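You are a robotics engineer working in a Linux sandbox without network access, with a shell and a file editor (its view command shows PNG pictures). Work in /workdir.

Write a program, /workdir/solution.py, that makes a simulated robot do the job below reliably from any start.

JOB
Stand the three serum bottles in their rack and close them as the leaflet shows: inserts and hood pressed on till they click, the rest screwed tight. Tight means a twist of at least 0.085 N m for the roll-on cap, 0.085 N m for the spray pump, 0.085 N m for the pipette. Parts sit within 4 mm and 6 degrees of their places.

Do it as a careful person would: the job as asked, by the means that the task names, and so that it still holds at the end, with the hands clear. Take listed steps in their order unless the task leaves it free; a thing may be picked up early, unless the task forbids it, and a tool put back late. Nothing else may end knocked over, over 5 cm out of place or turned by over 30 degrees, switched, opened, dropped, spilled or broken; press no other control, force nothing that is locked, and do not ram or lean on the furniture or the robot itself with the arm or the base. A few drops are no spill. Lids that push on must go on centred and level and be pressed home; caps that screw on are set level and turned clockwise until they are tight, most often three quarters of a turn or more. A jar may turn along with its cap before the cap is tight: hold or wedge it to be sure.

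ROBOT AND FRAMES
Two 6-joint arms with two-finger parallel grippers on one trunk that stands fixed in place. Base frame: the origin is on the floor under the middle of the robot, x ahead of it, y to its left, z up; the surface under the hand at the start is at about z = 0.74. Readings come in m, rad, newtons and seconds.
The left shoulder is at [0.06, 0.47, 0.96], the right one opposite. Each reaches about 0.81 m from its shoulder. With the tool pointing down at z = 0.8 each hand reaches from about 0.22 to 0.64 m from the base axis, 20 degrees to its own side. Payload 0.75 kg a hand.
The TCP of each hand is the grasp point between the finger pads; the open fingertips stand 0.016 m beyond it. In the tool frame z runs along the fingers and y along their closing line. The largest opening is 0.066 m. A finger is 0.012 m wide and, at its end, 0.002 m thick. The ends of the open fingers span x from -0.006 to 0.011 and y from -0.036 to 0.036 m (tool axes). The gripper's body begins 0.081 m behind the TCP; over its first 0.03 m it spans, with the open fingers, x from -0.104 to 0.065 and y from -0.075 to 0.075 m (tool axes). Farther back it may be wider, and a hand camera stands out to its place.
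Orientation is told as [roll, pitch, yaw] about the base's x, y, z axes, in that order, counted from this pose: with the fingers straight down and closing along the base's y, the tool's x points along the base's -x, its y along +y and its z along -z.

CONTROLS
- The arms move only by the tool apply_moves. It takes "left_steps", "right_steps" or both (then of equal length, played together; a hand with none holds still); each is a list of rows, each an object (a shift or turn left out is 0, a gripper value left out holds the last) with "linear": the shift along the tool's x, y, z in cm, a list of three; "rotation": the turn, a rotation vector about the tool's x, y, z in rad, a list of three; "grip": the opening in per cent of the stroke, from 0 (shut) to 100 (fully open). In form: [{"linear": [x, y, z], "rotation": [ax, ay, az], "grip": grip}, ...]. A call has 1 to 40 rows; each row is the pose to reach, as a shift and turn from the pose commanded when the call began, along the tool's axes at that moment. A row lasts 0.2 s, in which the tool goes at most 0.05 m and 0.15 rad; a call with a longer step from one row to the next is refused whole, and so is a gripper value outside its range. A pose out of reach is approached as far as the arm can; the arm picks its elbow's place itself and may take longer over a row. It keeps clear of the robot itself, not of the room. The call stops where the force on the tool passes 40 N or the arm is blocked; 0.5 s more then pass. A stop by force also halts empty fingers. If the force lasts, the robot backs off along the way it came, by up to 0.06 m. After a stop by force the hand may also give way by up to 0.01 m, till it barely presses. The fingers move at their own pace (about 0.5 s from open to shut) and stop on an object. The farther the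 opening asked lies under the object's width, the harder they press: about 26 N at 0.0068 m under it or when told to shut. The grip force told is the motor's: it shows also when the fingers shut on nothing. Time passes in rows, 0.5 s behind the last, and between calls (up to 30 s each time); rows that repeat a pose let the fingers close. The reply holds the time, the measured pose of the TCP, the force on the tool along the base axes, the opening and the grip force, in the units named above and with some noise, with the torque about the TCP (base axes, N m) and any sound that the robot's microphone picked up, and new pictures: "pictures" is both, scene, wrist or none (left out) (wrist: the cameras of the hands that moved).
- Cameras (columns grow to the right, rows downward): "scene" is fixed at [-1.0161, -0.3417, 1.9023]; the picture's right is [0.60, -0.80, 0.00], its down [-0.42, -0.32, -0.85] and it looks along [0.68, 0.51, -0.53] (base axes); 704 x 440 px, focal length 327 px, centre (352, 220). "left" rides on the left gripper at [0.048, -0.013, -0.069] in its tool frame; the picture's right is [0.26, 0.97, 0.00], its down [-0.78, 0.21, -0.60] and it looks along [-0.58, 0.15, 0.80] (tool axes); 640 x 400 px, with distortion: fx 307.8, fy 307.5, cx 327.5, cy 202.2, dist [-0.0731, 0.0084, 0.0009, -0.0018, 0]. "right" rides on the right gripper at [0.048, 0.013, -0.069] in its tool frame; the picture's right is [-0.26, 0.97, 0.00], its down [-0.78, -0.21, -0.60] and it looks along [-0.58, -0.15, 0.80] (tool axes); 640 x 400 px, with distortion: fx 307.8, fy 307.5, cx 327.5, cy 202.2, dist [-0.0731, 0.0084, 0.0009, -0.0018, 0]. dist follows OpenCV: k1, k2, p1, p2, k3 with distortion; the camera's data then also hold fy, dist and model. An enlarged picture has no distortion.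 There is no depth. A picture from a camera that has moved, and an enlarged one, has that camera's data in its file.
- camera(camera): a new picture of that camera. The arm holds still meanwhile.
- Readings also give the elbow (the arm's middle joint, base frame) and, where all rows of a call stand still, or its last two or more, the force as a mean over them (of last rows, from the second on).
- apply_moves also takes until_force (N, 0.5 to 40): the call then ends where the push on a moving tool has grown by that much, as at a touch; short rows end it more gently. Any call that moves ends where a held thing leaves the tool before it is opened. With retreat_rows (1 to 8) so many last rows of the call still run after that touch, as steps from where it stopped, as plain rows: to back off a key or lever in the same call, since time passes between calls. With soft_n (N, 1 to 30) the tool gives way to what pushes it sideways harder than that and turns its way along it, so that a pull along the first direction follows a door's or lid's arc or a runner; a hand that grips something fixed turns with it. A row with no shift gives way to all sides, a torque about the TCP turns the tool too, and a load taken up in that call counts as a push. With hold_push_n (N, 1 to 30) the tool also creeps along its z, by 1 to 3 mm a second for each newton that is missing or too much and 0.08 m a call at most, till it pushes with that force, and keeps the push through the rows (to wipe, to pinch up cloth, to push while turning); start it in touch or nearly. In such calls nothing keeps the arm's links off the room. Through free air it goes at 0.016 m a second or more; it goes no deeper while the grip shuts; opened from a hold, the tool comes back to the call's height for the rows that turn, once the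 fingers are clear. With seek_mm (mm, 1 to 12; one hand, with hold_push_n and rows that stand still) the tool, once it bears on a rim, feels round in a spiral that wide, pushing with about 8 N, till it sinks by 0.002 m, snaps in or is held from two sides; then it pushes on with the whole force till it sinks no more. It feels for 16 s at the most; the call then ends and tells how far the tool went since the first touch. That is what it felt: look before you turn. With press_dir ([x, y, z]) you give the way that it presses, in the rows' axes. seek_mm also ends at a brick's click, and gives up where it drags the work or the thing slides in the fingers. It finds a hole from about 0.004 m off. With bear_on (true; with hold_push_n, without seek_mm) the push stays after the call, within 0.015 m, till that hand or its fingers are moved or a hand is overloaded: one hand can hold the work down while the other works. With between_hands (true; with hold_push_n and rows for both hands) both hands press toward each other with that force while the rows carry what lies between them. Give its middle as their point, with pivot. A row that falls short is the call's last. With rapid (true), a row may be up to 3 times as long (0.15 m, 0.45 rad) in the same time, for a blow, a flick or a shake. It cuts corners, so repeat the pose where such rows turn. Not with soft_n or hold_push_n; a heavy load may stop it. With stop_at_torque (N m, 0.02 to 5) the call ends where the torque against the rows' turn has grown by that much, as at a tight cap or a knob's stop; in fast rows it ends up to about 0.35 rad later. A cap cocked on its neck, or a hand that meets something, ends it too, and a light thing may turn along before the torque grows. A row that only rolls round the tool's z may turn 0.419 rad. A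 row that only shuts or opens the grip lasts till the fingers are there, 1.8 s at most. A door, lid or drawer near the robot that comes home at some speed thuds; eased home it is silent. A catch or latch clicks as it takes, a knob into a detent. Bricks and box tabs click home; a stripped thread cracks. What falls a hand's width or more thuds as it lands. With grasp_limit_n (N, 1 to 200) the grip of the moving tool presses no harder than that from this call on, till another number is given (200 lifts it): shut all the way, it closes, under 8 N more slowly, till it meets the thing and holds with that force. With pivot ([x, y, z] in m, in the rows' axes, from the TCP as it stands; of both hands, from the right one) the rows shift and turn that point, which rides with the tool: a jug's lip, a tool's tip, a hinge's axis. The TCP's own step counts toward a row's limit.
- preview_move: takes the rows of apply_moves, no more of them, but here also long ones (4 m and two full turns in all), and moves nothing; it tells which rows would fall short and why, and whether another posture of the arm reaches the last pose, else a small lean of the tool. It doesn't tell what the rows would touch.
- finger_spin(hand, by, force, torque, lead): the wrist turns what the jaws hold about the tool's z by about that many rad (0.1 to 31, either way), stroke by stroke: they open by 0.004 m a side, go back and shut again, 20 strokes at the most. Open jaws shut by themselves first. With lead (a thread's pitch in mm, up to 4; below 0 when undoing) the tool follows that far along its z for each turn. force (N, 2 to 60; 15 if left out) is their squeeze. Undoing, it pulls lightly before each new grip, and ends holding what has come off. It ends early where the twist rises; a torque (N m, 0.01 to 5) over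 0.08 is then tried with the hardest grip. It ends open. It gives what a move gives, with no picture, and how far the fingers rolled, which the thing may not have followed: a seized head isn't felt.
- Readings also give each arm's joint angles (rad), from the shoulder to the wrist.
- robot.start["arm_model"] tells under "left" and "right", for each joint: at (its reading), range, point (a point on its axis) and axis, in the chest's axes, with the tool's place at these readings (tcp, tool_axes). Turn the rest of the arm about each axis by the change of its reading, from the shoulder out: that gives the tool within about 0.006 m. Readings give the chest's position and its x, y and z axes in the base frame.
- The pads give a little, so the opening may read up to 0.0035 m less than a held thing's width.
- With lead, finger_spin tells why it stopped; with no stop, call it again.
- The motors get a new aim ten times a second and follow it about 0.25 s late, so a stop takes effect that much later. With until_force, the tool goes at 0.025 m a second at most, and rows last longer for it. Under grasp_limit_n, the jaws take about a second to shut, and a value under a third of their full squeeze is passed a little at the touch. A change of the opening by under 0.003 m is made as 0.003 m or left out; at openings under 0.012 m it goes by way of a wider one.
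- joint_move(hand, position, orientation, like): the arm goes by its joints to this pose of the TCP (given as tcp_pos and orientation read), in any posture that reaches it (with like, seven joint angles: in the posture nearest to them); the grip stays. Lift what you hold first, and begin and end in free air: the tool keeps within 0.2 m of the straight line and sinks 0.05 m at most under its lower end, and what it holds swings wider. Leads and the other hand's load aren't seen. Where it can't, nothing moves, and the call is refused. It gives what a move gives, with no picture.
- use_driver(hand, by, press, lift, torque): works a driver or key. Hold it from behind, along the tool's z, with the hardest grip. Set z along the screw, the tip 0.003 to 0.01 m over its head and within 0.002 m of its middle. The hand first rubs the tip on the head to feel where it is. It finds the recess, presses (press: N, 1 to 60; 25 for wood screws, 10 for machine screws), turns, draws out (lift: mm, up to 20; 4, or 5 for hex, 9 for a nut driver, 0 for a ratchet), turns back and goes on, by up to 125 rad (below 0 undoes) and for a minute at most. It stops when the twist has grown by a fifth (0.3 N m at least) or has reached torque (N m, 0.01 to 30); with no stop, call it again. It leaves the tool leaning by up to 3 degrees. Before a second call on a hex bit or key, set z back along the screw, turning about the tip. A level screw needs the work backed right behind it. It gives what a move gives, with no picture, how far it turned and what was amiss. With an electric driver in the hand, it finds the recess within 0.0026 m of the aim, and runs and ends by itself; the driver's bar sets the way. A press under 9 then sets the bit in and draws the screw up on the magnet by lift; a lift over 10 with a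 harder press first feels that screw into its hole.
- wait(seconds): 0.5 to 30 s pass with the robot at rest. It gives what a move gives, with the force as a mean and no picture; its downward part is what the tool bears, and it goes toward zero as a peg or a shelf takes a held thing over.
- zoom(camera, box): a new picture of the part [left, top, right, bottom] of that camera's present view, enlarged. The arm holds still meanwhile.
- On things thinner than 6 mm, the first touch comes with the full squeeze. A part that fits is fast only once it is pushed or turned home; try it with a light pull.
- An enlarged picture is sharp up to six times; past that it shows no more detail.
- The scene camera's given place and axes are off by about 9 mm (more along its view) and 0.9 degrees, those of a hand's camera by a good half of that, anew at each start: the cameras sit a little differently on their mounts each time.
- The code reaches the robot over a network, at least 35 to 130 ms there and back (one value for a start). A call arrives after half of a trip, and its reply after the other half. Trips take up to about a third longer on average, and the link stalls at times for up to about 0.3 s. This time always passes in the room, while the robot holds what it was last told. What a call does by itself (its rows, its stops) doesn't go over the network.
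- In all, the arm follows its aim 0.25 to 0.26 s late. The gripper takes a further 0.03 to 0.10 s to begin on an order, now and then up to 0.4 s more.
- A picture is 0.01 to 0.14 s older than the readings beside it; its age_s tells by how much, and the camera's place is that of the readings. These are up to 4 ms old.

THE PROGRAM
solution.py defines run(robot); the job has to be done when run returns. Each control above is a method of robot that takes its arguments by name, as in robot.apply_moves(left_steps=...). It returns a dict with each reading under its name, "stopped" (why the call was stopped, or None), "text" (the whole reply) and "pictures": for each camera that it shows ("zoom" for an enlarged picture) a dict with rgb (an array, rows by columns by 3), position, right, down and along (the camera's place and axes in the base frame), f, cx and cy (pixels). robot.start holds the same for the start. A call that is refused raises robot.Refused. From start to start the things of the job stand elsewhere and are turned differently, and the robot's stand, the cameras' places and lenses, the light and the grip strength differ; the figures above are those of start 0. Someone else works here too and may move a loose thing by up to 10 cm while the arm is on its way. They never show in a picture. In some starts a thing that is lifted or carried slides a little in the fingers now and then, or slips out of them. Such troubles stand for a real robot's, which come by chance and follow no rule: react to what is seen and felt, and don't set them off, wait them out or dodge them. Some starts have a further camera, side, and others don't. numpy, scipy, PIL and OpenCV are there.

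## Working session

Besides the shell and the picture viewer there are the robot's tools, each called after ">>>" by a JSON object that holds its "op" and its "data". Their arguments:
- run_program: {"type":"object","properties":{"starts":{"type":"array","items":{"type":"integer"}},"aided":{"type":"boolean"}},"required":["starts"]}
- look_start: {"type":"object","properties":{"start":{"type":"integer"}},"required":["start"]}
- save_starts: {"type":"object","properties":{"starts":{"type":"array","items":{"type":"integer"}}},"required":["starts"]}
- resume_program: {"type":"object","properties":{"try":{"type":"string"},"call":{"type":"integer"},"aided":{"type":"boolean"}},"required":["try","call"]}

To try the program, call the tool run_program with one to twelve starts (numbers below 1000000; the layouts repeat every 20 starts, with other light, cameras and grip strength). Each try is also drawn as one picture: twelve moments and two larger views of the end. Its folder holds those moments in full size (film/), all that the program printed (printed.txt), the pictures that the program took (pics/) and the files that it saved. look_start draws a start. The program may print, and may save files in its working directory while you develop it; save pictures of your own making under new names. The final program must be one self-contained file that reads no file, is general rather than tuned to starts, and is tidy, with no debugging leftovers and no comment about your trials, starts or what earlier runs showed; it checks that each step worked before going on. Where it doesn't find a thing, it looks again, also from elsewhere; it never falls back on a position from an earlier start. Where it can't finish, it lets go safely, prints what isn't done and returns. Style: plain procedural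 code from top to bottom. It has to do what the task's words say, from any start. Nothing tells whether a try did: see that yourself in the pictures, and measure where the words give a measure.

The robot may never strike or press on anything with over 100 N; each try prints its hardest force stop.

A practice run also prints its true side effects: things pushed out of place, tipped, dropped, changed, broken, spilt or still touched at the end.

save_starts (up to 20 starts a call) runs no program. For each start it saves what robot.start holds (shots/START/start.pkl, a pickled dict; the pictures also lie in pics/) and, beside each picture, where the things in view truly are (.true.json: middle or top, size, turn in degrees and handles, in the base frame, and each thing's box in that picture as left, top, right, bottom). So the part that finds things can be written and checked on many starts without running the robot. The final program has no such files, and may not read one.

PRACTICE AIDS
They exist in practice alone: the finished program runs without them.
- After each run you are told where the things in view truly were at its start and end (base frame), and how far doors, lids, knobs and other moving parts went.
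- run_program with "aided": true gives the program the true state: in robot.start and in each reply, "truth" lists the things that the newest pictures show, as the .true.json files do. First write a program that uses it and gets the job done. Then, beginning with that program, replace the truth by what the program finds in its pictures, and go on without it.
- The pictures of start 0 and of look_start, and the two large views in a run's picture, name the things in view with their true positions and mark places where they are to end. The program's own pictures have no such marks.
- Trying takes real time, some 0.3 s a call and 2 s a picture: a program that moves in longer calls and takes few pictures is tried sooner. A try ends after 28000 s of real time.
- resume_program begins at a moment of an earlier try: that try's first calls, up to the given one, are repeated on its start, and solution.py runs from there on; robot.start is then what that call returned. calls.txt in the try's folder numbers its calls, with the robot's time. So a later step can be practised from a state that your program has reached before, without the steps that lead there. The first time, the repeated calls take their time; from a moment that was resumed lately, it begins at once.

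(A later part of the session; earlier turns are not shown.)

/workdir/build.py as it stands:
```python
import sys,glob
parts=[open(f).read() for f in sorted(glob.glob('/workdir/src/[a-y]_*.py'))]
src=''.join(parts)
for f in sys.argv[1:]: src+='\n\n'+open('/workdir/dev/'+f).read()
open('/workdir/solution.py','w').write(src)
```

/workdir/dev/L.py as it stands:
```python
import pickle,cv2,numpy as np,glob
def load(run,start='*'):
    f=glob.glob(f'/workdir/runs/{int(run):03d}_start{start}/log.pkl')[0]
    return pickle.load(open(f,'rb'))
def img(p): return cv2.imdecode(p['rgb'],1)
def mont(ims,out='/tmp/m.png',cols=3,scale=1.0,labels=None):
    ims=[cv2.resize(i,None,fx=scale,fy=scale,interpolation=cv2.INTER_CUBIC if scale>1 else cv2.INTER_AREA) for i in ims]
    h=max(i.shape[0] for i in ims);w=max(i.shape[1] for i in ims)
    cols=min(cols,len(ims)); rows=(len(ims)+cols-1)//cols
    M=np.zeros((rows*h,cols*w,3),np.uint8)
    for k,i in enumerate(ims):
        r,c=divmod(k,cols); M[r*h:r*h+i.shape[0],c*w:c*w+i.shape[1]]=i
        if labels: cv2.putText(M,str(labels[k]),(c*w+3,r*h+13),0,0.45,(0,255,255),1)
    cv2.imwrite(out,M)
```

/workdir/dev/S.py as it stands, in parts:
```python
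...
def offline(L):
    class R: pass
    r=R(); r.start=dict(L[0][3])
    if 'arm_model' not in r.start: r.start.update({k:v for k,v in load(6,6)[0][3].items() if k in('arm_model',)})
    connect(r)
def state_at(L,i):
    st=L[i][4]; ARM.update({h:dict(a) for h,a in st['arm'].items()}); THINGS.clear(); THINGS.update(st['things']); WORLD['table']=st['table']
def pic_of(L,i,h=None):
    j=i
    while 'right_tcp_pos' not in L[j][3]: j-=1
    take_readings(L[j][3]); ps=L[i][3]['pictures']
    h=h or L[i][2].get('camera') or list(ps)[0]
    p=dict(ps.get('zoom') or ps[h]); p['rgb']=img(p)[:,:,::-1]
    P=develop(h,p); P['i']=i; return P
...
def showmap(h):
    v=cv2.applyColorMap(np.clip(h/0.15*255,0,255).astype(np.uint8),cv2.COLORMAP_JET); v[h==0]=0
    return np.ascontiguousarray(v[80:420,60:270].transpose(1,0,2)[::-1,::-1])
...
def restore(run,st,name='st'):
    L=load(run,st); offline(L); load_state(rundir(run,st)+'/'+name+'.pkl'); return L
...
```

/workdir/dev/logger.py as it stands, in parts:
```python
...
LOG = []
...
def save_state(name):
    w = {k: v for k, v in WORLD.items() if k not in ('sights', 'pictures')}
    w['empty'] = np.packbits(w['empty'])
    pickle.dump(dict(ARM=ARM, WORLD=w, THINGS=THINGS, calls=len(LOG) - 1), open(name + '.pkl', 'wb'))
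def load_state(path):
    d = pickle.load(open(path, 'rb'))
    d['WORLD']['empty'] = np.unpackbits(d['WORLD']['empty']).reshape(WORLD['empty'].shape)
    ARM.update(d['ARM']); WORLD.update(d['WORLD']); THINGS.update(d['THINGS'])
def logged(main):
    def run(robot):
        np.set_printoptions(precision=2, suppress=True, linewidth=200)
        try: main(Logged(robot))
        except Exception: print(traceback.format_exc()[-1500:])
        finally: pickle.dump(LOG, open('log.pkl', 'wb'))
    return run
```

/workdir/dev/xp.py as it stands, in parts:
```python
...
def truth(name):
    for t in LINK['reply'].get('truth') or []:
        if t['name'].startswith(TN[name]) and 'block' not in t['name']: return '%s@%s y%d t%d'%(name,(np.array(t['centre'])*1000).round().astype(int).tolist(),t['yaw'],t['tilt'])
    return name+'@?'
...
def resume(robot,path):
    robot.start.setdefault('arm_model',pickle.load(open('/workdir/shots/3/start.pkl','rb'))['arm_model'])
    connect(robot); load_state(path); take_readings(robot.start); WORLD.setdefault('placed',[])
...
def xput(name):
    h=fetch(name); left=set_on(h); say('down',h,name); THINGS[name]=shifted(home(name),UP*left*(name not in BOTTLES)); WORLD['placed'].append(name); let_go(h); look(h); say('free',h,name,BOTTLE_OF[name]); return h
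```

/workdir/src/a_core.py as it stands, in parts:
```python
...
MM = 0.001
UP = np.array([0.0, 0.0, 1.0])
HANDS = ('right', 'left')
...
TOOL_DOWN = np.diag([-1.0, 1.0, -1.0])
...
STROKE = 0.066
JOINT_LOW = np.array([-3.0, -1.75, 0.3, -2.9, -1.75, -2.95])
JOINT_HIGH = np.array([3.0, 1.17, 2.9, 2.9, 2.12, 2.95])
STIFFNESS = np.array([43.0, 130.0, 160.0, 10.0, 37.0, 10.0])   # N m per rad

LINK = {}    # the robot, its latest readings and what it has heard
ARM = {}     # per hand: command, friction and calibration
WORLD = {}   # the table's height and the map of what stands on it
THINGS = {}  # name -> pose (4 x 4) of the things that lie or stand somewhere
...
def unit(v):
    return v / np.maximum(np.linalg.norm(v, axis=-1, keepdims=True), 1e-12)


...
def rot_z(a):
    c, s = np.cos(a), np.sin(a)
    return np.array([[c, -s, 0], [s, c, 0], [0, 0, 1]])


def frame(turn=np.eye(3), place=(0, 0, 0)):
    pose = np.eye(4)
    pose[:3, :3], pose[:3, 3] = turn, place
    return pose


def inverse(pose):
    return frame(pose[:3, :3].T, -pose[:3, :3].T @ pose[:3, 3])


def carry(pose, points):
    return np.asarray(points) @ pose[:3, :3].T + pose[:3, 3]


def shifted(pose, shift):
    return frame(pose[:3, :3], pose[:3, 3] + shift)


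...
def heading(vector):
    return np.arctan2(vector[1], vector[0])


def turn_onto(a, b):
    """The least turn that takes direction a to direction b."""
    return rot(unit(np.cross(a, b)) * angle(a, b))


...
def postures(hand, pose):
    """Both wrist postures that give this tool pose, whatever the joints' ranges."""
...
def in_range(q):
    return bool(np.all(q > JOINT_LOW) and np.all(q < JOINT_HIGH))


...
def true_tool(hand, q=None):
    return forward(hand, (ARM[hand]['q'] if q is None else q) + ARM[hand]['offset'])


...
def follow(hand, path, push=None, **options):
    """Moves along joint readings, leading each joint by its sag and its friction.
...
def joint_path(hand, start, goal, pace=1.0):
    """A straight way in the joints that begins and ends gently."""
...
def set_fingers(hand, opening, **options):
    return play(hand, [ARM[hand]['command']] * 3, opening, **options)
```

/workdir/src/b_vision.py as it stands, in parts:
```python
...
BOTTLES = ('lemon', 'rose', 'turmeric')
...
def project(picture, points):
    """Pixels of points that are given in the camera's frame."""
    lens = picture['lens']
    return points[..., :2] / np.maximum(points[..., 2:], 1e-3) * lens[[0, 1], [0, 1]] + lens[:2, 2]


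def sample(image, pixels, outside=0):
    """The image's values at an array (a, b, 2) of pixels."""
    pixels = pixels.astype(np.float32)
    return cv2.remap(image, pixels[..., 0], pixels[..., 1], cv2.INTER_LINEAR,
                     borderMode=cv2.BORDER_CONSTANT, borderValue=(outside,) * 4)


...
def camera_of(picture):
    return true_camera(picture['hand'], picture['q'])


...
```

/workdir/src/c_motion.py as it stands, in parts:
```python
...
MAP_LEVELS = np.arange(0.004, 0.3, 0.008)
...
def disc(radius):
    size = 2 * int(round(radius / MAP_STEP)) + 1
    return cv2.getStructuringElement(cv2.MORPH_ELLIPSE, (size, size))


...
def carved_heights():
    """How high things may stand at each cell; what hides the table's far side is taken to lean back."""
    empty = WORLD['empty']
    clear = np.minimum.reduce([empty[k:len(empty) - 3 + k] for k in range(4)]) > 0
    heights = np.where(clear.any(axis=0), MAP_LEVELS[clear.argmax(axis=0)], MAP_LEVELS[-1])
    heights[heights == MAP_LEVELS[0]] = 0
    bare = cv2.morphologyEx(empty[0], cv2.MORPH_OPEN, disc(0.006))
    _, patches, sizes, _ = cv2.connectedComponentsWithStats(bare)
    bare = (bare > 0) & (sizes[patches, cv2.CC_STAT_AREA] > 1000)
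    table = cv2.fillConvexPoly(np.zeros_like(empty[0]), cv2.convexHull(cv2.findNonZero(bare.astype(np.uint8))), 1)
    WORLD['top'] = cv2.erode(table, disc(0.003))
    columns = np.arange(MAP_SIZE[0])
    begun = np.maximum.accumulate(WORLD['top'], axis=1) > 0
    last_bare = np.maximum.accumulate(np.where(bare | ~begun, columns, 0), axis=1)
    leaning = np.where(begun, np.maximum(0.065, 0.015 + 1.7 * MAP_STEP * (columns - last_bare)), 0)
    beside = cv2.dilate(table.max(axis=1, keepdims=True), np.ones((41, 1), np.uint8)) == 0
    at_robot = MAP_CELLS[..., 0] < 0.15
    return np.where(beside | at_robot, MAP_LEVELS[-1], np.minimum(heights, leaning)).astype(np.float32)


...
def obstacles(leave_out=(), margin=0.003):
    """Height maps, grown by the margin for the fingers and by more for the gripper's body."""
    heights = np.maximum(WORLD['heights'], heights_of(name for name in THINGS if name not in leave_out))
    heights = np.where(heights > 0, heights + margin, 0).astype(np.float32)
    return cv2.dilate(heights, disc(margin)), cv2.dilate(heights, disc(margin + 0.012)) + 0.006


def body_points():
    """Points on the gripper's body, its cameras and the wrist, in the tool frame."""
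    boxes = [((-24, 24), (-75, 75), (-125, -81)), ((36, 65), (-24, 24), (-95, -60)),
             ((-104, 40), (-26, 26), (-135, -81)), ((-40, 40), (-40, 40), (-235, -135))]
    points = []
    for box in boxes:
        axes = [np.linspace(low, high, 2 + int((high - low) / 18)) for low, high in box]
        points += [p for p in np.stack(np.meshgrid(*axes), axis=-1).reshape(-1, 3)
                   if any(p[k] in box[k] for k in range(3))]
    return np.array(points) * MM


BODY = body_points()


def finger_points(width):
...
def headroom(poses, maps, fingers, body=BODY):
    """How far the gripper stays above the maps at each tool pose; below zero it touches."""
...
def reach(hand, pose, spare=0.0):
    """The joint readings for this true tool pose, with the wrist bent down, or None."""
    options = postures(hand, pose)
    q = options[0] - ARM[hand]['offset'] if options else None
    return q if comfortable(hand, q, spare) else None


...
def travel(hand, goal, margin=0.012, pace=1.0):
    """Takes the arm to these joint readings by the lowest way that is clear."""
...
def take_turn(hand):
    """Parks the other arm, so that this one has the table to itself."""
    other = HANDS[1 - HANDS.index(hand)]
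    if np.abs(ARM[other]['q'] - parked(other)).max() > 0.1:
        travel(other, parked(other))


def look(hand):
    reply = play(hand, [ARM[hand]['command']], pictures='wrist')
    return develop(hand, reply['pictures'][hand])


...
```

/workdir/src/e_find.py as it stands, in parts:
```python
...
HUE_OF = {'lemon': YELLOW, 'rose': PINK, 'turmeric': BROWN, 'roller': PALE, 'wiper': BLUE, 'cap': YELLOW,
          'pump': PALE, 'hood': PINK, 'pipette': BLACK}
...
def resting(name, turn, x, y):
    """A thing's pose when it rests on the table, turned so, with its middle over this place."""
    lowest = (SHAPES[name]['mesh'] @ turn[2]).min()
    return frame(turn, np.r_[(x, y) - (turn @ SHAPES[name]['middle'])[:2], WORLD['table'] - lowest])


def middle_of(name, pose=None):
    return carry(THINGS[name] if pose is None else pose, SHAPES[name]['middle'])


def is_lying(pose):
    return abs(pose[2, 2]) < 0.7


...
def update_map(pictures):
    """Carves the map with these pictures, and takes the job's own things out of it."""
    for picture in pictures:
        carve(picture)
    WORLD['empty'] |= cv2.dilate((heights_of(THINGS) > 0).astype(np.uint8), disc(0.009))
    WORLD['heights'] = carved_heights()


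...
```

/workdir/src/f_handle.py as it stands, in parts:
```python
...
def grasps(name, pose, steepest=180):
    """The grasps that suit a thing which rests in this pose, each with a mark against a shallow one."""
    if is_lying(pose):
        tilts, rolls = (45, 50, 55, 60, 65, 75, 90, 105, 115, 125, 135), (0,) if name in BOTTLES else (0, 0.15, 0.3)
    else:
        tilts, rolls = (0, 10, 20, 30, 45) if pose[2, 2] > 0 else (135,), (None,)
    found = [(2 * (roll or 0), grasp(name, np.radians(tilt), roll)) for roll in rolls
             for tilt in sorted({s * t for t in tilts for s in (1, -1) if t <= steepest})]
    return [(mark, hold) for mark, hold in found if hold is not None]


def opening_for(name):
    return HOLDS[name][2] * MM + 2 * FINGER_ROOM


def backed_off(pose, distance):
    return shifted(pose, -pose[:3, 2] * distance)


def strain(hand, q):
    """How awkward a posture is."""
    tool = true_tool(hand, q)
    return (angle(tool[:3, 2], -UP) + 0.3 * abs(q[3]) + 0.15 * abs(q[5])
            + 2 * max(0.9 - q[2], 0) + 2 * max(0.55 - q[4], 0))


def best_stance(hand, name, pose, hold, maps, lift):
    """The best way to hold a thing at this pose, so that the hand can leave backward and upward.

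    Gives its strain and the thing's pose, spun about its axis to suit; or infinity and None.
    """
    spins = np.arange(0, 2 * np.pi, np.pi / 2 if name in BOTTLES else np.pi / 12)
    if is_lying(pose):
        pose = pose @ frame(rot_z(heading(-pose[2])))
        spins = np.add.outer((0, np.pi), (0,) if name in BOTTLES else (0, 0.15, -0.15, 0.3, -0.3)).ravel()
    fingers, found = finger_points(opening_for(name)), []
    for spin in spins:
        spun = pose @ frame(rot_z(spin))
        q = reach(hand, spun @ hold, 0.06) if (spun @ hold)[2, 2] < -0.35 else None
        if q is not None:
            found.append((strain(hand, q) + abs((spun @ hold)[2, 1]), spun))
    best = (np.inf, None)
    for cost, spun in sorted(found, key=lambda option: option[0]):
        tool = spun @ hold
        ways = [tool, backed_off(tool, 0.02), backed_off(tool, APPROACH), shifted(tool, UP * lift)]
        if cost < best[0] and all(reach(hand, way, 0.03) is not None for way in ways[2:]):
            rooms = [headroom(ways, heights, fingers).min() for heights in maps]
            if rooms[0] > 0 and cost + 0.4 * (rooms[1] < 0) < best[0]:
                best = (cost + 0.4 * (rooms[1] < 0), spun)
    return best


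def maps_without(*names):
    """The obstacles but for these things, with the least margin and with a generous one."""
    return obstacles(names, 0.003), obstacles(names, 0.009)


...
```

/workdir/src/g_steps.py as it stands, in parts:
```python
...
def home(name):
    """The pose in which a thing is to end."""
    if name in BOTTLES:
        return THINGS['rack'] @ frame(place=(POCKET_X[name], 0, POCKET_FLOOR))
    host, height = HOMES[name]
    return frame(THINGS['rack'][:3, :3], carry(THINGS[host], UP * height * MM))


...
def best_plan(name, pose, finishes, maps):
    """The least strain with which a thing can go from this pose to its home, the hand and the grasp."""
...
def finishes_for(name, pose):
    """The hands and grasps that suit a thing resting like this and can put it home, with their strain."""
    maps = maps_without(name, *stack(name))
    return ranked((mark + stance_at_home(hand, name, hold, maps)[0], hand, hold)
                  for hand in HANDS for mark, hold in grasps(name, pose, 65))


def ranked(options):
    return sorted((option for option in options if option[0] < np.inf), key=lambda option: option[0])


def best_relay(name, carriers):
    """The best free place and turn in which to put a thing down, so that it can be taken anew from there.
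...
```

```bash
cd /workdir/dev; sed -i 's/\[:700\]/[:400]/' ../src/g_steps.py; cat > p1.py <<'E'
from S import *
import sys
tl=lambda g: None if g is None else round(np.degrees(np.arctan2(-g[0,2],-g[2,2])))
for st in map(int,sys.argv[1:]):
  if st<20: L=load(8,st); offline(L); load_state('sv%d.pkl'%st)
  else: restore(17,st,'st2')
  update_map([]); t=time.time(); out=[]
  car=lambda n: ranked((m+best_stance(side, n, THINGS[n], way, maps, 0.03)[0], side, way) for maps in [maps_without(n)] for side in HANDS for m,way in grasps(n, THINGS[n]))
  early={n:len(car(n)) for n in HUE_OF}
  for n in BOTTLES+('roller','wiper','cap','pump','hood','pipette'):
    pose=THINGS[n]; maps=maps_without(n)
    f=finishes_for(n,THINGS[n]); c,h,hold=best_plan(n,THINGS[n],f,maps); WORLD['upright'][n]=pose[2,2]>.7
    s='%s:%d/%.1f%s%s'%(n[:4],len(f),c,(h or ' ')[0],tl(hold) or '')
    if c>(2.4 if is_lying(pose) else 1.2):
        carriers=car(n); whole, carrier, way, place = best_relay(n, carriers[:8])
        s+='(R%d,%d %.1f)'%(early[n],len(carriers),whole)+'!!!'*int(min(whole,c)==np.inf)
    out.append(s)
    THINGS[n]=home(n); WORLD['placed'].append(n)
  print(st,*out,round(time.time()-t))
E
(python3 p1.py 3 20 22 24 & python3 p1.py 1 25 27 29; wait)
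```

```text
1 lemo:10/1.0r-10 rose:8/1.6r-20(R12,12 1.5) turm:6/inf (R6,7 2.2) roll:24/2.5r-55(R18,33 2.7) wipe:8/1.5l-30(R10,11 0.9) cap:52/3.0r65(R29,29 3.4) pump:51/3.0r-60(R36,38 3.0) hood:10/1.1r-20 pipe:26/inf (R20,20 3.4) 18
25 lemo:12/1.1r-10 rose:9/inf (R2,2 2.3) turm:9/0.2r roll:24/3.0r65(R32,28 3.0) wipe:9/0.1r cap:52/2.8r-50(R49,49 2.9) pump:52/4.1r65(R24,32 2.8) hood:11/0.4r-10 pipe:26/inf (R4,23 3.7) 14
27 lemo:9/0.5r-10 rose:9/3.4r-45(R2,2 3.1) turm:7/inf (R2,2 2.8) roll:12/inf (R5,13 2.8) wipe:9/0.5r cap:26/2.5r-65(R51,51 2.5) pump:26/3.2r60(R34,53 3.1) hood:9/inf (R0,0 inf)!!! pipe:26/inf (R1,0 inf)!!! 16
29 lemo:9/0.1r rose:8/1.0r-20 turm:8/0.7r-10 roll:12/inf (R12,12 2.3) wipe:10/0.4r-10 cap:26/inf (R0,0 inf)!!! pump:26/4.0r60(R20,20 3.3) hood:9/0.0r pipe:52/3.3r55(R37,41 3.6) 12
3 lemo:9/0.2r rose:9/0.2r turm:9/3.2r-45(R8,8 0.7) roll:12/inf (R5,0 inf)!!! wipe:9/1.4r-30(R11,11 0.2) cap:25/inf (R13,10 3.1) pump:26/inf (R15,26 3.2) hood:9/0.0r pipe:47/3.0r65(R13,12 3.5) 19
20 lemo:6/inf (R0,0 inf)!!! rose:8/1.0r10 turm:9/1.8r-30(R5,5 2.0) roll:10/3.5r-50(R7,18 3.0) wipe:9/0.4r-10 cap:22/inf (R12,13 4.7) pump:26/3.4r65(R53,50 2.8) hood:8/0.7r-10 pipe:26/inf (R23,23 3.4) 15
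22 lemo:9/1.0r-10 rose:11/1.6r20(R14,14 1.5) turm:13/0.2r roll:12/inf (R0,0 inf)!!! wipe:15/0.1r cap:26/2.9r65(R8,7 3.5) pump:50/3.0r-60(R52,54 2.7) hood:11/0.3r pipe:49/2.4r60(R60,66 3.2) 14
24 lemo:9/2.2r30(R10,10 0.3) rose:9/1.4r10(R4,4 1.4) turm:11/0.2r roll:12/2.7r45(R24,41 2.4) wipe:11/0.0r cap:26/inf (R21,21 3.5) pump:20/inf (R20,18 2.7) hood:9/inf (R1,1 2.8) pipe:49/inf (R17,17 2.7) 19
```

```bash
cd /workdir/dev; cat > p2.py <<'E'
from S import *
ims=[]
for st,n in ((27,'hood'),(27,'pipette'),(29,'cap'),(20,'lemon'),(22,'roller')):
    restore(17,st,'st2'); update_map([]); maps=maps_without(n); T=THINGS[n]; rows=[]
    ims.append(showmap(obstacles([],0)[0])[:130,40:300]); fingers=finger_points(opening_for(n))
    for h in HANDS:
      for m,g in grasps(n,T):
        spins=np.add.outer((0, np.pi), (0, 0.15, -0.15, 0.3, -0.3)).ravel() if is_lying(T) else np.arange(0,6.28,np.pi/2 if n in BOTTLES else np.pi/12)
        for sp in spins:
            tool=T@frame(rot_z(sp))@g; qs=postures(h,tool)
            if tool[2,2]>-0.35 or not qs: continue
            fr=headroom([tool],(maps[0][0],maps[0][1]*0-1),fingers)[0]; br=headroom([tool],(maps[0][0]*0-1,maps[0][1]),fingers)[0]
            if fr>-0.001: rows.append((br,h,np.degrees(np.arctan2(-g[0,2],-g[2,2])),np.degrees(sp),(qs[0]-ARM[h]['offset']).round(2).tolist(),reach(h,tool,.06) is not None,reach(h,backed_off(tool,.045),.03) is not None))
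    print(st,n,middle_of(n)*1000,round(np.degrees(heading(T[:3,2] if is_lying(T) else T[:3,0]))),len(rows))
    for r in sorted(rows,key=lambda r:-r[0])[:4]: print('    %.0f %s t%.0f s%.0f'%(r[0]*1000,r[1],r[2],r[3]),*r[4:])
mont(ims,cols=3,scale=2)
E
python3 p2.py
```

```text
27 hood [ 674.18 -224.62  755.27] 0 6
    19 right t20 s165 [0.47, 1.33, 0.32, -0.31, 1.26, -2.46] False True
    -0 right t-30 s330 [0.53, 1.37, 0.29, -0.54, 1.26, 1.06] False True
    -0 right t-30 s345 [0.5, 1.16, 0.72, -0.51, 0.94, 0.88] True True
    -5 right t30 s150 [0.54, 1.32, 0.4, -0.55, 1.21, -2.05] False True
27 pipette [ 698.91 -288.45  754.23] 29 58
    14 right t-105 s-17 [0.37, 1.16, 0.67, -0.36, 1.04, -0.16] True True
    0 right t-105 s-9 [0.32, 1.19, 0.59, -0.17, 1.1, -0.27] False True
    -3 right t-105 s-9 [0.32, 1.2, 0.57, -0.17, 1.11, -0.27] False True
    -3 right t-105 s0 [0.27, 1.26, 0.44, 0.0, 1.21, -0.35] False True
29 cap [600.52  -6.65 750.26] 131 0
20 lemon [571.06  99.18 774.12] 13 0
22 roller [574.08 -25.83 745.51] -132 2
    -32 right t65 s180 [0.67, 1.19, 0.63, 0.13, 0.88, -0.15] False True
    -33 right t65 s171 [0.62, 1.23, 0.55, 0.31, 0.95, -0.23] False True
```

View /tmp/m.png

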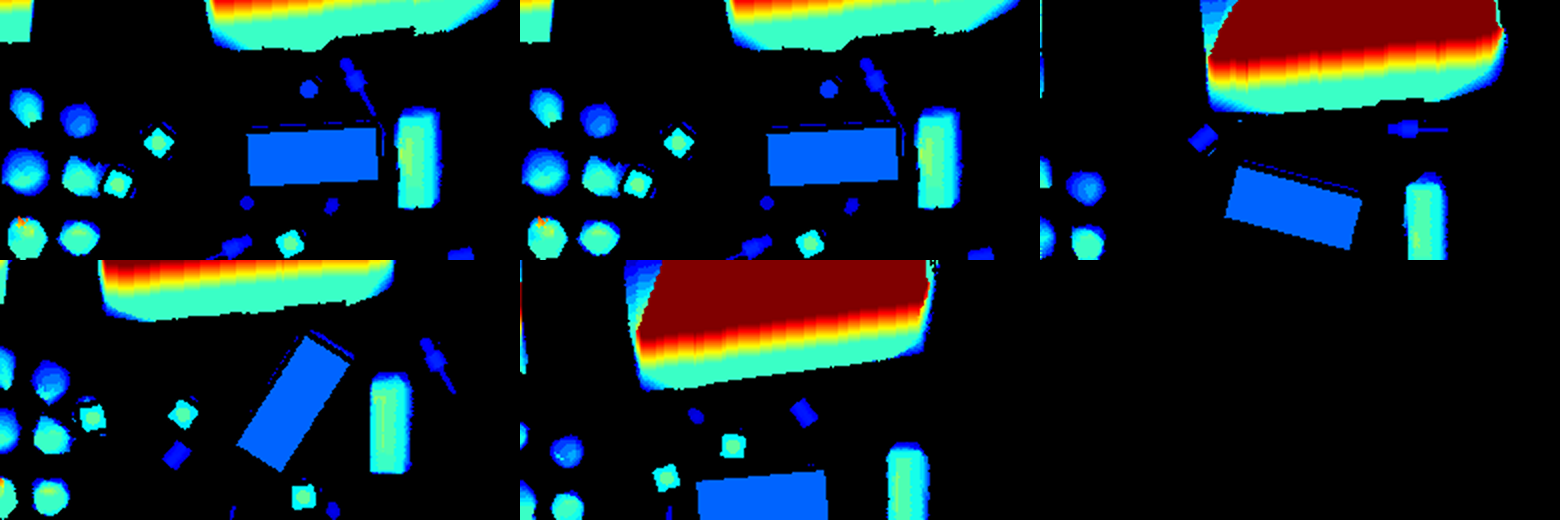

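```bash
cd /workdir; cat > dev/e8.py <<'E'
def main(robot):
    resume(robot,'/workdir/dev/sv3.pkl'); take_turn('right')
    c=np.array([0.40,-0.14,1.02]); eye=np.array([0.36,0.12,1.03]); best=None
    for a in np.radians(np.arange(0,360,10)):
        C=frame(turn_onto(UP,unit(c-eye))@rot_z(a),eye); T=C@inverse(ARM['left']['mount'])
        for q in postures('left',T):
            if in_range(q) and (best is None or strain('left',q)<best[0]): best=(strain('left',q),q)
    print(best)
    set_fingers('right',0.03)
    for k,y in enumerate((0.15,1.72,-1.42)):
        travel('right',reach('right',frame(rot_z(y)@TOOL_DOWN,(0.40,-0.14,0.92))))
        if not k: follow('left',joint_path('left',ARM['left']['q'],best[1]))
        look('left'); look('left')
run=logged(main)
E
python3 build.py logger.py xp.py e8.py
```

```text
(no output)
```

>>> {"op": "resume_program", "data": {"try": "008_start3", "call": 137}}

```text
start 3: the program ran to its end; ended at 427 s after 13 calls; force stops 0; side effects: none; picture: runs/018_start3/film.png
truly, at the start (base frame, m): bottle rack middle [0.478, -0.208, 0.757], turned 93.0 degrees; lemon serum bottle middle [0.358, -0.113, 0.776], turned -57.0 degrees; rose serum bottle middle [0.343, -0.046, 0.776], turned 147.0 degrees; turmeric serum bottle middle [0.489, 0.075, 0.776], turned -34.0 degrees; roller ball middle [0.572, -0.126, 0.749], turned -150.0 degrees; roll-on cap middle [0.574, -0.216, 0.753], turned 67.0 degrees; spray pump middle [0.378, -0.24, 0.753], turned -82.0 degrees; pump hood middle [0.416, -0.043, 0.753], turned 93.0 degrees; neck wiper middle [0.398, 0.108, 0.746], turned 178.0 degrees; pipette middle [0.494, -0.012, 0.753], turned -115.0 degrees; honey pot middle [0.35, 0.165, 0.766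], turned -90.0 degrees; flour pot middle [0.44, 0.165, 0.763], turned -90.0 degrees; pipette block middle [0.46, -0.34, 0.766], turned -90.0 degrees; juice beaker middle [0.35, 0.245, 0.765], turned -90.0 degrees; cork stopper middle [0.525, 0.165, 0.75], turned -90.0 degrees; strainer middle [0.45, 0.245, 0.75], turned -90.0 degrees
truly, at the end (base frame, m): bottle rack middle [0.478, -0.208, 0.757], turned 93.0 degrees; lemon serum bottle middle [0.358, -0.113, 0.776], turned -57.0 degrees; rose serum bottle middle [0.343, -0.046, 0.776], turned 147.0 degrees; turmeric serum bottle middle [0.489, 0.075, 0.776], turned -34.0 degrees; roller ball middle [0.572, -0.126, 0.749], turned -150.0 degrees; roll-on cap middle [0.574, -0.216, 0.753], turned 67.0 degrees; spray pump middle [0.378, -0.24, 0.753], turned -82.0 degrees; pump hood middle [0.416, -0.043, 0.753], turned 93.0 degrees; pipette middle [0.494, -0.012, 0.753], turned -115.0 degrees; pipette block middle [0.46, -0.34, 0.766], turned -90.0 degrees; honey pot middle [0.35, 0.165, 0.766], turned -90.0 degrees; flour pot middle [0.44, 0.165, 0.763], turned -90.0 degrees; cork stopper middle [0.525, 0.165, 0.75], turned -90.0 degrees; juice beaker middle [0.35, 0.245, 0.765], turned -90.0 degrees; strainer middle [0.45, 0.245, 0.75], turned -90.0 degrees; serum leaflet middle [0.743, -0.124, 0.873], turned -84.0 degrees
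(np.float64(1.3825068093539215), array([-0.76,  0.19,  1.71, -0.86,  0.66,  1.47]))
```

```bash
cd /workdir/dev; cat > g4.py <<'E'
from S import *
L=load(18,3); offline(L); ims=[]
idx=[i for i,l in enumerate(L) if i and l[3]['pictures']][1::2]
for i,ax in zip(idx,(0,1,1)):
    state_at(L,i); P=pic_of(L,i,'left'); M=inverse(camera_of(P))@true_tool('right')
    u,v=np.meshgrid(np.arange(-130,130,0.5),np.arange(-260,30,0.5)); pts=np.zeros(u.shape+(3,)); pts[...,ax]=u; pts[...,2]=v
    o=(np.clip(sample(P['image'],project(P,carry(M,pts*MM)))/16/255,0,1)**0.5*255).astype(np.uint8)[:,:,::-1].copy()
    for a in range(-120,130,20): cv2.line(o,((a+130)*2,0),((a+130)*2,579),(0,255,255) if a==0 else (0,160,0),1); cv2.putText(o,str(a),((a+130)*2-12,575),0,0.35,(0,0,255))
    for b in range(-260,30,20): cv2.line(o,(0,(b+260)*2),(519,(b+260)*2),(0,160,0),1); cv2.putText(o,str(b),(0,(b+260)*2),0,0.35,(0,0,255))
    ims.append(o); print(inverse(M)[:3,3]*1000)
mont(ims)
E
python3 g4.py
```

```text
[  -0.39  263.27 -113.44]
[-262.04   -1.93 -108.29]
[ 263.15    0.6  -108.31]
```

View /tmp/m.png

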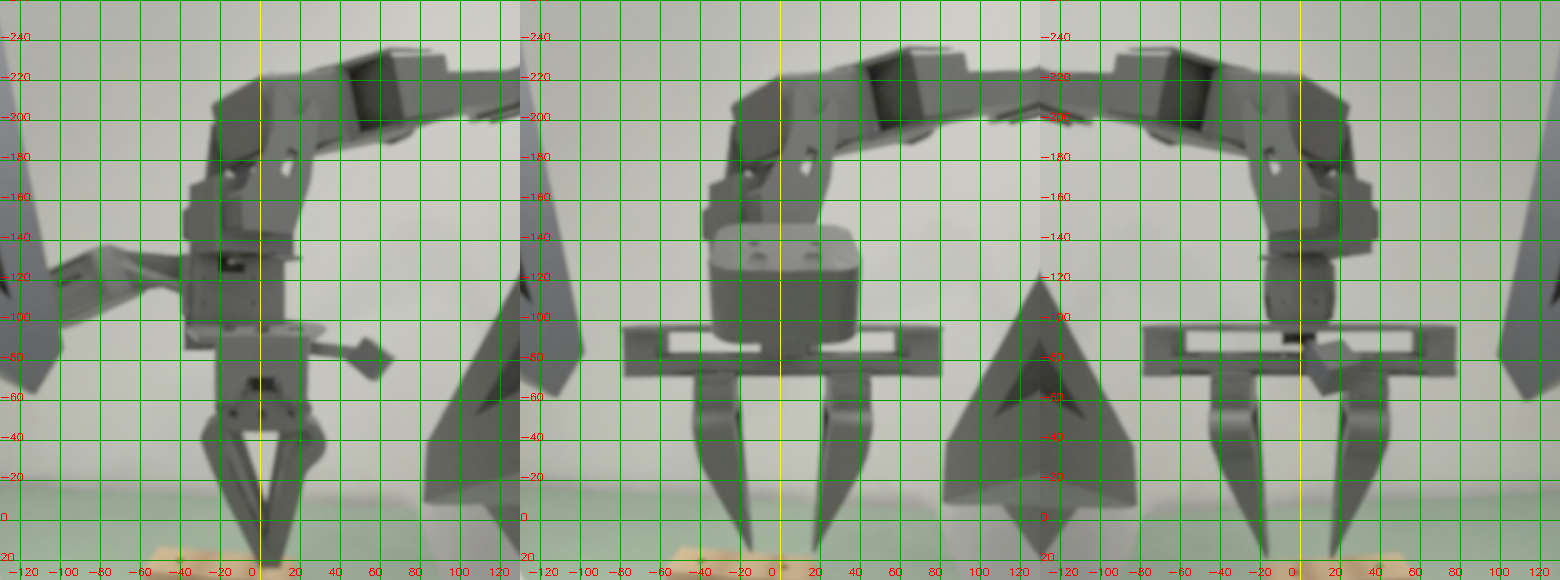

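```bash
cd /workdir; python3 -c "
import pickle; print(pickle.load(open('shots/3/start.pkl','rb'))['arm_model']['right']['range'])"
python3 - <<'E'
p='/workdir/src/c_motion.py'; s=open(p).read()
old=s[s.index("def body_points("):s.index("BODY = ")]
new='''def body_points():
    """Points on the gripper's rail, its cameras and the wrist, in the tool frame."""
    outlines = [(75, [(-17, -76), (17, -76), (17, -98), (-17, -98)]),
                (24, [(17, -84), (44, -80), (56, -69), (67, -80), (54, -92), (17, -132), (-76, -138), (-106, -121),
                      (-101, -95), (-60, -108), (-37, -86)]),
                (40, [(-40, -132), (40, -132), (40, -225), (-40, -225)])]
    points = []
    for half, outline in outlines:
        for a, b in zip(np.array(outline), np.roll(outline, 1, axis=0)):
            points += [(x, y, z) for x, z in np.linspace(a, b, 1 + int(np.linalg.norm(b - a) / 15), endpoint=False)
                       for y in np.linspace(-half, half, 2 + half // 8)]
    return np.array(points) * MM


'''
s=s.replace(old,new)
s=s.replace("cv2.dilate(heights, disc(margin + 0.012)) + 0.006","cv2.dilate(heights, disc(margin + 0.006)) + 0.002")
s=s.replace("    heights[heights == MAP_LEVELS[0]] = 0\n","    heights[heights == MAP_LEVELS[0]] = 0\n    heights = cv2.morphologyEx(heights, cv2.MORPH_OPEN, np.ones((3, 3), np.uint8))\n")
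open(p,'w').write(s)
p='/workdir/src/a_core.py'; s=open(p).read()
s=s.replace("[-3.0, -1.75, 0.3, -2.9, -1.75, -2.95]","[-3.0, -1.75, 0.3, -2.9, -1.75, -3.05]").replace("[3.0, 1.17, 2.9, 2.9, 2.12, 2.95]","[3.0, 1.225, 2.9, 2.9, 2.12, 3.05]")
open(p,'w').write(s)
p='/workdir/src/f_handle.py'; s=open(p).read()
s=s.replace("(0, 10, 20, 30, 45)","(0, 9, 17, 24, 31, 38, 45)").replace("(45, 50, 55, 60, 65, 75, 90, 105, 115, 125, 135)","(45, 50, 55, 60, 65, 72, 80, 90, 100, 107, 114, 121, 128, 135)")
s=s.replace("""        pose = pose @ frame(rot_z(heading(-pose[2])))
""","""        pose = pose @ frame(rot_z(heading(-pose[2])))
        level = resting(name, pose[:3, :3], 0, 0)[2, 3] - pose[2, 3]
""").replace("""np.pi / 12)
    if is_lying""","""np.pi / 12)
    level = 0
    if is_lying""").replace("""        tool = spun @ hold
        ways""","""        tool = shifted(spun @ hold, UP * level)
        ways""")
open(p,'w').write(s)
E
cd dev; sed -i 's/^mont.*//; s/T=THINGS\[n\]; rows/T=THINGS[n]; T=resting(n,T[:3,:3],*middle_of(n)[:2]); rows/; s/if fr>-0.001: rows.append((br,/if 1: rows.append((min(br,fr*10),/; s/\[:4\]/[:3]/' p2.py; python3 p2.py; (python3 p1.py 3 20 22 & python3 p1.py 27 29; wait)
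```

```text
[[-3.05433, 3.05433], [-1.81514, 1.22173], [0.0, 0.0], [0.03491, 3.10669], [-3.05433, 3.05433], [-1.8326, 2.19911], [-3.05433, 3.05433]]
27 hood [ 674.18 -224.62  755.27] 0 65
    43 right t17 s225 [0.36, 1.32, 0.34, 0.07, 1.24, 2.59] False True
    43 right t17 s210 [0.38, 1.25, 0.49, -0.02, 1.14, 2.89] False True
    43 right t17 s180 [0.44, 1.31, 0.37, -0.2, 1.23, -2.77] False True
27 pipette [ 698.91 -288.45  754.23] 29 127
    32 right t-107 s-9 [0.32, 1.14, 0.69, -0.16, 1.01, -0.27] True True
    16 right t100 s163 [0.38, 1.26, 0.45, -0.35, 1.24, 2.96] False True
    15 right t-107 s-17 [0.37, 1.12, 0.76, -0.36, 0.96, -0.15] True True
29 cap [600.52  -6.65 750.26] 131 67
    48 left t55 s180 [-0.7, 1.28, 0.5, -0.15, 0.76, 0.22] False True
    45 left t-60 s-9 [-0.75, 1.38, 0.28, 0.08, 0.94, -3.03] False False
    45 left t55 s180 [-0.7, 1.31, 0.45, -0.14, 0.78, 0.21] False True
20 lemon [571.06  99.18 774.12] 13 20
    52 left t17 s180 [-0.7, 1.13, 0.62, 0.25, 1.24, 2.18] True True
    50 left t-17 s0 [-0.69, 1.15, 0.56, 0.25, 1.27, -0.94] False True
    50 left t-31 s0 [-0.76, 1.02, 0.9, 0.54, 0.99, -1.2] True True
22 roller [574.08 -25.83 745.51] -132 61
    5 right t-65 s-9 [0.62, 1.19, 0.64, 0.32, 0.91, 2.89] True True
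    -8 right t-65 s-9 [0.62, 1.2, 0.62, 0.32, 0.91, 2.89] True True
    -13 right t-72 s17 [0.77, 1.36, 0.28, -0.24, 1.16, 3.15] False False
27 lemo:13/0.5r-9 rose:13/2.6r-38(R4,4 2.6) turm:12/2.5r38(R4,5 2.5) roll:12/inf (R14,23 2.9) wipe:13/0.2r cap:26/2.5r-60(R70,70 2.5) pump:26/2.8r65(R64,81 2.9) hood:13/inf (R5,0 inf)!!! pipe:26/inf (R7,5 4.5) 18
29 lemo:13/0.1r rose:13/1.0r-17 turm:12/0.7r-9 roll:12/inf (R24,24 2.4) wipe:16/0.3r-9 cap:26/inf (R5,5 5.2) pump:35/3.9r-60(R39,39 3.0) hood:13/0.0r pipe:52/2.9r65(R69,76 3.0) 13
3 lemo:13/0.1r rose:13/0.2r turm:13/2.5r-38(R17,17 0.6) roll:12/inf (R9,3 3.9) wipe:13/1.3r-24(R21,21 0.0) cap:26/inf (R26,22 2.6) pump:26/3.4r-65(R41,54 2.9) hood:13/0.0r pipe:48/2.6r65(R33,26 3.3) 18
20 lemo:10/inf (R10,10 2.8) rose:12/1.0r9 turm:13/1.8r-31(R9,9 1.9) roll:11/2.8r-45(R10,28 2.6) wipe:13/0.4r-9 cap:25/3.8r-60(R40,41 4.3) pump:26/3.3r65(R79,75 2.5) hood:12/0.7r-9 pipe:26/inf (R38,38 3.0) 16
22 lemo:13/1.0r-17 rose:15/1.6r-24(R21,21 1.5) turm:21/0.2r roll:18/2.2r60 wipe:21/0.1r cap:35/2.2r65 pump:52/3.0r55(R80,81 2.4) hood:17/0.2r pipe:52/2.4r60(R88,90 2.8) 8
```

```bash
cd /workdir; sed -i 's/-1.75, -3.05\]/-1.75, -3.03]/; s/\[3.0, 1.225, 2.9, 2.9, 2.12, 3.05\]/[3.0, 1.21, 2.9, 2.9, 2.12, 3.03]/' src/a_core.py
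cat > dev/e7.py <<'E'
def main(robot):
    resume(robot,'/workdir/dev/sv3.pkl'); update_map([])
    for n in BOTTLES:
        xput(n)
    save_state('st'); print('saved',len(LOG)-1)
run=logged(main)
E
python3 build.py logger.py xp.py e7.py
```

```text
(no output)
```

>>> {"op": "resume_program", "data": {"try": "008_start3", "call": 137, "aided": true}}

```text
start 3: the program ran to its end; ended at 688 s after 149 calls; force stops 0; side effects: none; picture: runs/019_start3/film.png
truly, at the start (base frame, m): bottle rack middle [0.478, -0.208, 0.757], turned 93.0 degrees; lemon serum bottle middle [0.358, -0.113, 0.776], turned -57.0 degrees; rose serum bottle middle [0.343, -0.046, 0.776], turned 147.0 degrees; turmeric serum bottle middle [0.489, 0.075, 0.776], turned -34.0 degrees; roller ball middle [0.572, -0.126, 0.749], turned -150.0 degrees; roll-on cap middle [0.574, -0.216, 0.753], turned 67.0 degrees; spray pump middle [0.378, -0.24, 0.753], turned -82.0 degrees; pump hood middle [0.416, -0.043, 0.753], turned 93.0 degrees; neck wiper middle [0.398, 0.108, 0.746], turned 178.0 degrees; pipette middle [0.494, -0.012, 0.753], turned -115.0 degrees; honey pot middle [0.35, 0.165, 0.766], turned -90.0 degrees; flour pot middle [0.44, 0.165, 0.763], turned -90.0 degrees; pipette block middle [0.46, -0.34, 0.766], turned -90.0 degrees; juice beaker middle [0.35, 0.245, 0.765], turned -90.0 degrees; cork stopper middle [0.525, 0.165, 0.75], turned -90.0 degrees; strainer middle [0.45, 0.245, 0.75], turned -90.0 degrees
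truly, at the end (base frame, m): bottle rack middle [0.478, -0.208, 0.757], turned 93.0 degrees; lemon serum bottle middle [0.48, -0.267, 0.788], turned -177.0 degrees; rose serum bottle middle [0.478, -0.208, 0.788], turned -178.0 degrees; turmeric serum bottle middle [0.475, -0.148, 0.788], turned 3.0 degrees; roller ball middle [0.572, -0.126, 0.749], turned -150.0 degrees; roll-on cap middle [0.574, -0.216, 0.753], turned 67.0 degrees; spray pump middle [0.378, -0.24, 0.753], turned -82.0 degrees; pump hood middle [0.416, -0.043, 0.753], turned 93.0 degrees; neck wiper middle [0.398, 0.108, 0.746], turned 178.0 degrees; pipette middle [0.494, -0.012, 0.753], turned -115.0 degrees; pipette block middle [0.46, -0.34, 0.766], turned -90.0 degrees; serum leaflet middle [0.743, -0.124, 0.873], turned -84.0 degrees; flour pot middle [0.44, 0.165, 0.763], turned -90.0 degrees; cork stopper middle [0.525, 0.165, 0.75], turned -90.0 degrees; stirring spoon middle [0.331, 0.54, 0.761], turned -90.0 degrees; honey pot middle [0.35, 0.165, 0.766], turned -90.0 degrees
#11 direct lemon 0.26 right -0.0000
#15 approach lemon 0.81 [363.1,-112.3,737.9]
#17 approach lemon 0.81 [363.1,-112.6,737.9]
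#19 settle 0.0007
#22 held 0.0312 0.90 [-0.7,-0.0,0.0,6.4,4.8,-11.0]
#24 grip 0.84 [2.7,-0.0,1.3]
#24 rack 0.78 [-0.5,-0.1,0.0,-0.4,-0.5,0.8]
#26 grip 0.88 [2.7,0.0,1.3]
#26 rack 0.84 [0.4,0.0,-0.2,-0.8,-1.0,0.2]
#30 settle 0.0005
#37 left -0.15 [3.5,0.6,-1.0]
#37 down z 803.08 F [3.5,0.6,-1.0] T [-9.0,13.0,0.0] w 0.0312 lag [-1.0,2.0,-1.0,-2.0,-1.0,0.0] lemon@[481, -267, 789] y-177 t0 
#41 free z 846.55 F [-0.7,-0.7,-1.3] T [0.0,-9.0,1.0] w 0.0442 lag [-2.0,-2.0,1.0,-1.0,-3.0,-1.0] lemon@[480, -267, 788] y-177 t0 lemon@[480, -267, 788] y-177 t0 
#50 direct rose 0.20 right -0.0000
#53 approach rose 0.86 [348.1,-44.8,738.1]
#55 approach rose 0.81 [347.9,-45.0,738.1]
#57 settle 0.0004
#60 held 0.0311 0.80 [-0.2,-0.1,-0.2,4.3,-5.5,4.8]
#62 grip 0.82 [2.9,-0.1,3.1]
#62 rack 0.81 [0.1,0.2,0.0,0.9,-0.3,0.6]
#64 grip 0.80 [3.0,-0.2,2.9]
#64 rack 0.80 [0.3,-0.0,0.1,0.0,-0.5,-0.0]
#67 settle 0.0007
#73 left 16.48 [1.0,0.8,14.4]
#73 down z 821.42 F [1.0,0.8,14.4] T [-6.0,35.0,-2.0] w 0.0311 lag [-0.0,24.0,10.0,1.0,-0.0,-0.0] rose@[479, -207, 806] y-177 t0 
#77 free z 864.54 F [1.1,0.7,-1.4] T [6.0,-12.0,1.0] w 0.0441 lag [0.0,-2.0,-0.0,-2.0,2.0,0.0] rose@[478, -208, 788] y-178 t0 rose@[478, -208, 788] y-178 t0 
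#88 direct turmeric 2.25 right -31.00
#88 relay 0.60 left [345.0,-21.0,740.1] 0.0000
#91 approach turmeric 0.77 [494.1,74.9,739.0]
#93 approach turmeric 0.82 [494.1,75.3,739.1]
#95 settle 0.0008
#98 held 0.0312 0.89 [-0.6,0.3,-0.5,-6.4,6.4,16.3]
#120 direct turmeric 0.20 right -0.0000
#124 approach turmeric 0.59 [345.3,-20.7,736.7]
#126 approach turmeric 0.68 [345.6,-20.5,736.3]
#128 settle 0.0001
#131 held 0.0311 0.78 [-1.0,-0.2,-2.7,10.7,-112.0,4.8]
#133 grip 0.92 [3.4,-0.1,0.8]
#133 rack 0.76 [0.1,0.0,-0.2,-0.1,-0.4,-0.2]
#135 grip 0.91 [3.4,-0.1,0.9]
#135 rack 0.79 [0.4,0.0,-0.1,-0.2,-0.5,1.3]
#138 settle 0.0004
#145 left 16.48 [-1.3,-2.0,10.4]
#145 down z 819.04 F [-1.3,-2.0,10.4] T [-29.0,-14.0,3.0] w 0.0311 lag [-1.0,25.0,9.0,1.0,1.0,0.0] turmeric@[476, -147, 806] y3 t0 
#149 free z 862.65 F [3.5,2.7,-0.6] T [-7.0,8.0,-1.0] w 0.0441 lag [-1.0,-1.0,-1.0,2.0,2.0,-1.0] turmeric@[475, -148, 788] y3 t0 turmeric@[475, -148, 788] y3 t0 
saved 149
```

```bash
cd /workdir; sed -i 's/np.array(\[43.0, 130.0, 160.0, 10.0, 37.0, 10.0\])/np.array([43.0, 265.0, 227.0, 10.4, 37.0, 10.4])/' src/a_core.py; cd dev; python3 -c "
from S import *
L=load(19,3)
for i in list(range(99,111))+list(range(126,134)):
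    LINK['reply']=L[i][3]; print(i,L[i][1][-22:],truth('turmeric'),L[i][3].get('left_tcp_pos' if i<120 else 'right_tcp_pos'),L[i][3].get('left_ft_force' if i<120 else 'right_ft_force'))
"; cd ..; cat > dev/e7.py <<'E'
def main(robot):
    resume(robot,'/workdir/runs/019_start3/st.pkl')
    for n in ('roller','wiper'):
        xput(n)
    save_state('st'); print('saved',len(LOG)-1)
run=logged(main)
E
python3 build.py logger.py xp.py e7.py
```

```text
99 lay_down/travel/follow turmeric@[338, -21, 805] y-50 t1 [0.3425, -0.0205, 0.8168] [0.1, -1.1, -2.0]
100 ut/fetch/lay_down/look turmeric@[338, -21, 805] y-50 t1 [0.3426, -0.0205, 0.8169] [0.7, -0.9, -2.3]
101 /lay_down/slide/follow turmeric@[339, -20, 786] y-49 t1 [0.3441, -0.0197, 0.7976] [-1.3, 2.4, -1.2]
102 own/lower/slide/follow turmeric@[340, -21, 783] y-49 t1 [0.3446, -0.0202, 0.7949] [-0.1, -0.2, -1.7]
103 own/lower/slide/follow turmeric@[340, -21, 781] y-49 t1 [0.3446, -0.02, 0.7927] [-0.2, 1.1, -1.4]
104 own/lower/slide/follow turmeric@[339, -20, 778] y-49 t1 [0.3441, -0.0193, 0.7905] [-2.2, 4.1, -1.3]
105 own/lower/slide/follow turmeric@[339, -20, 776] y-49 t1 [0.3443, -0.0197, 0.788] [-2.5, 4.1, -1.2]
106 own/lower/slide/follow turmeric@[340, -21, 776] y-49 t1 [0.3446, -0.0202, 0.788] [-0.2, 1.1, -1.0]
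107 lay_down/let_go/follow turmeric@[340, -21, 776] y-49 t1 [0.3448, -0.0203, 0.7883] [-1.9, 1.6, -2.2]
108 own/let_go/set_fingers turmeric@[340, -21, 776] y-49 t0 [0.3453, -0.0203, 0.7886] [1.5, -3.5, -1.2]
109 wn/let_go/slide/follow turmeric@[340, -21, 776] y-49 t0 [0.3408, -0.0144, 0.8334] [2.5, -3.6, -0.5]
110 ake_turn/travel/follow turmeric@[340, -21, 776] y-49 t0 [0.3276, 0.4306, 1.0955] [-0.4, -0.1, -0.6]
126 n/xput/fetch/pick/look turmeric@[340, -21, 776] y-49 t0 [0.3468, -0.0217, 0.8119] [0.2, 1.3, -0.3]
127 etch/pick/slide/follow turmeric@[340, -21, 776] y-49 t0 [0.3451, -0.0225, 0.7921] [-1.1, -1.6, -0.8]
128 ck/settle/slide/follow turmeric@[340, -21, 776] y-49 t0 [0.3453, -0.022, 0.7873] [-3.0, -4.2, 0.5]
129 fetch/pick/set_fingers turmeric@[341, -21, 776] y-49 t0 [0.3456, -0.0212, 0.7878] [1.4, 3.0, 2.7]
130 etch/pick/slide/follow turmeric@[339, -22, 801] y-49 t0 [0.3444, -0.0223, 0.8123] [-0.2, 0.6, -1.7]
131 n/xput/fetch/pick/look turmeric@[340, -22, 801] y-49 t0 [0.3444, -0.0222, 0.8124] [0.5, 0.3, -2.4]
132 t/set_on/travel/follow turmeric@[474, -150, 824] y3 t6 [0.4754, -0.1467, 0.8363] [0.6, 1.8, -0.2]
133 main/xput/set_on/look turmeric@[474, -150, 824] y3 t6 [0.4754, -0.1467, 0.8363] [1.3, 2.6, -0.4]
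```

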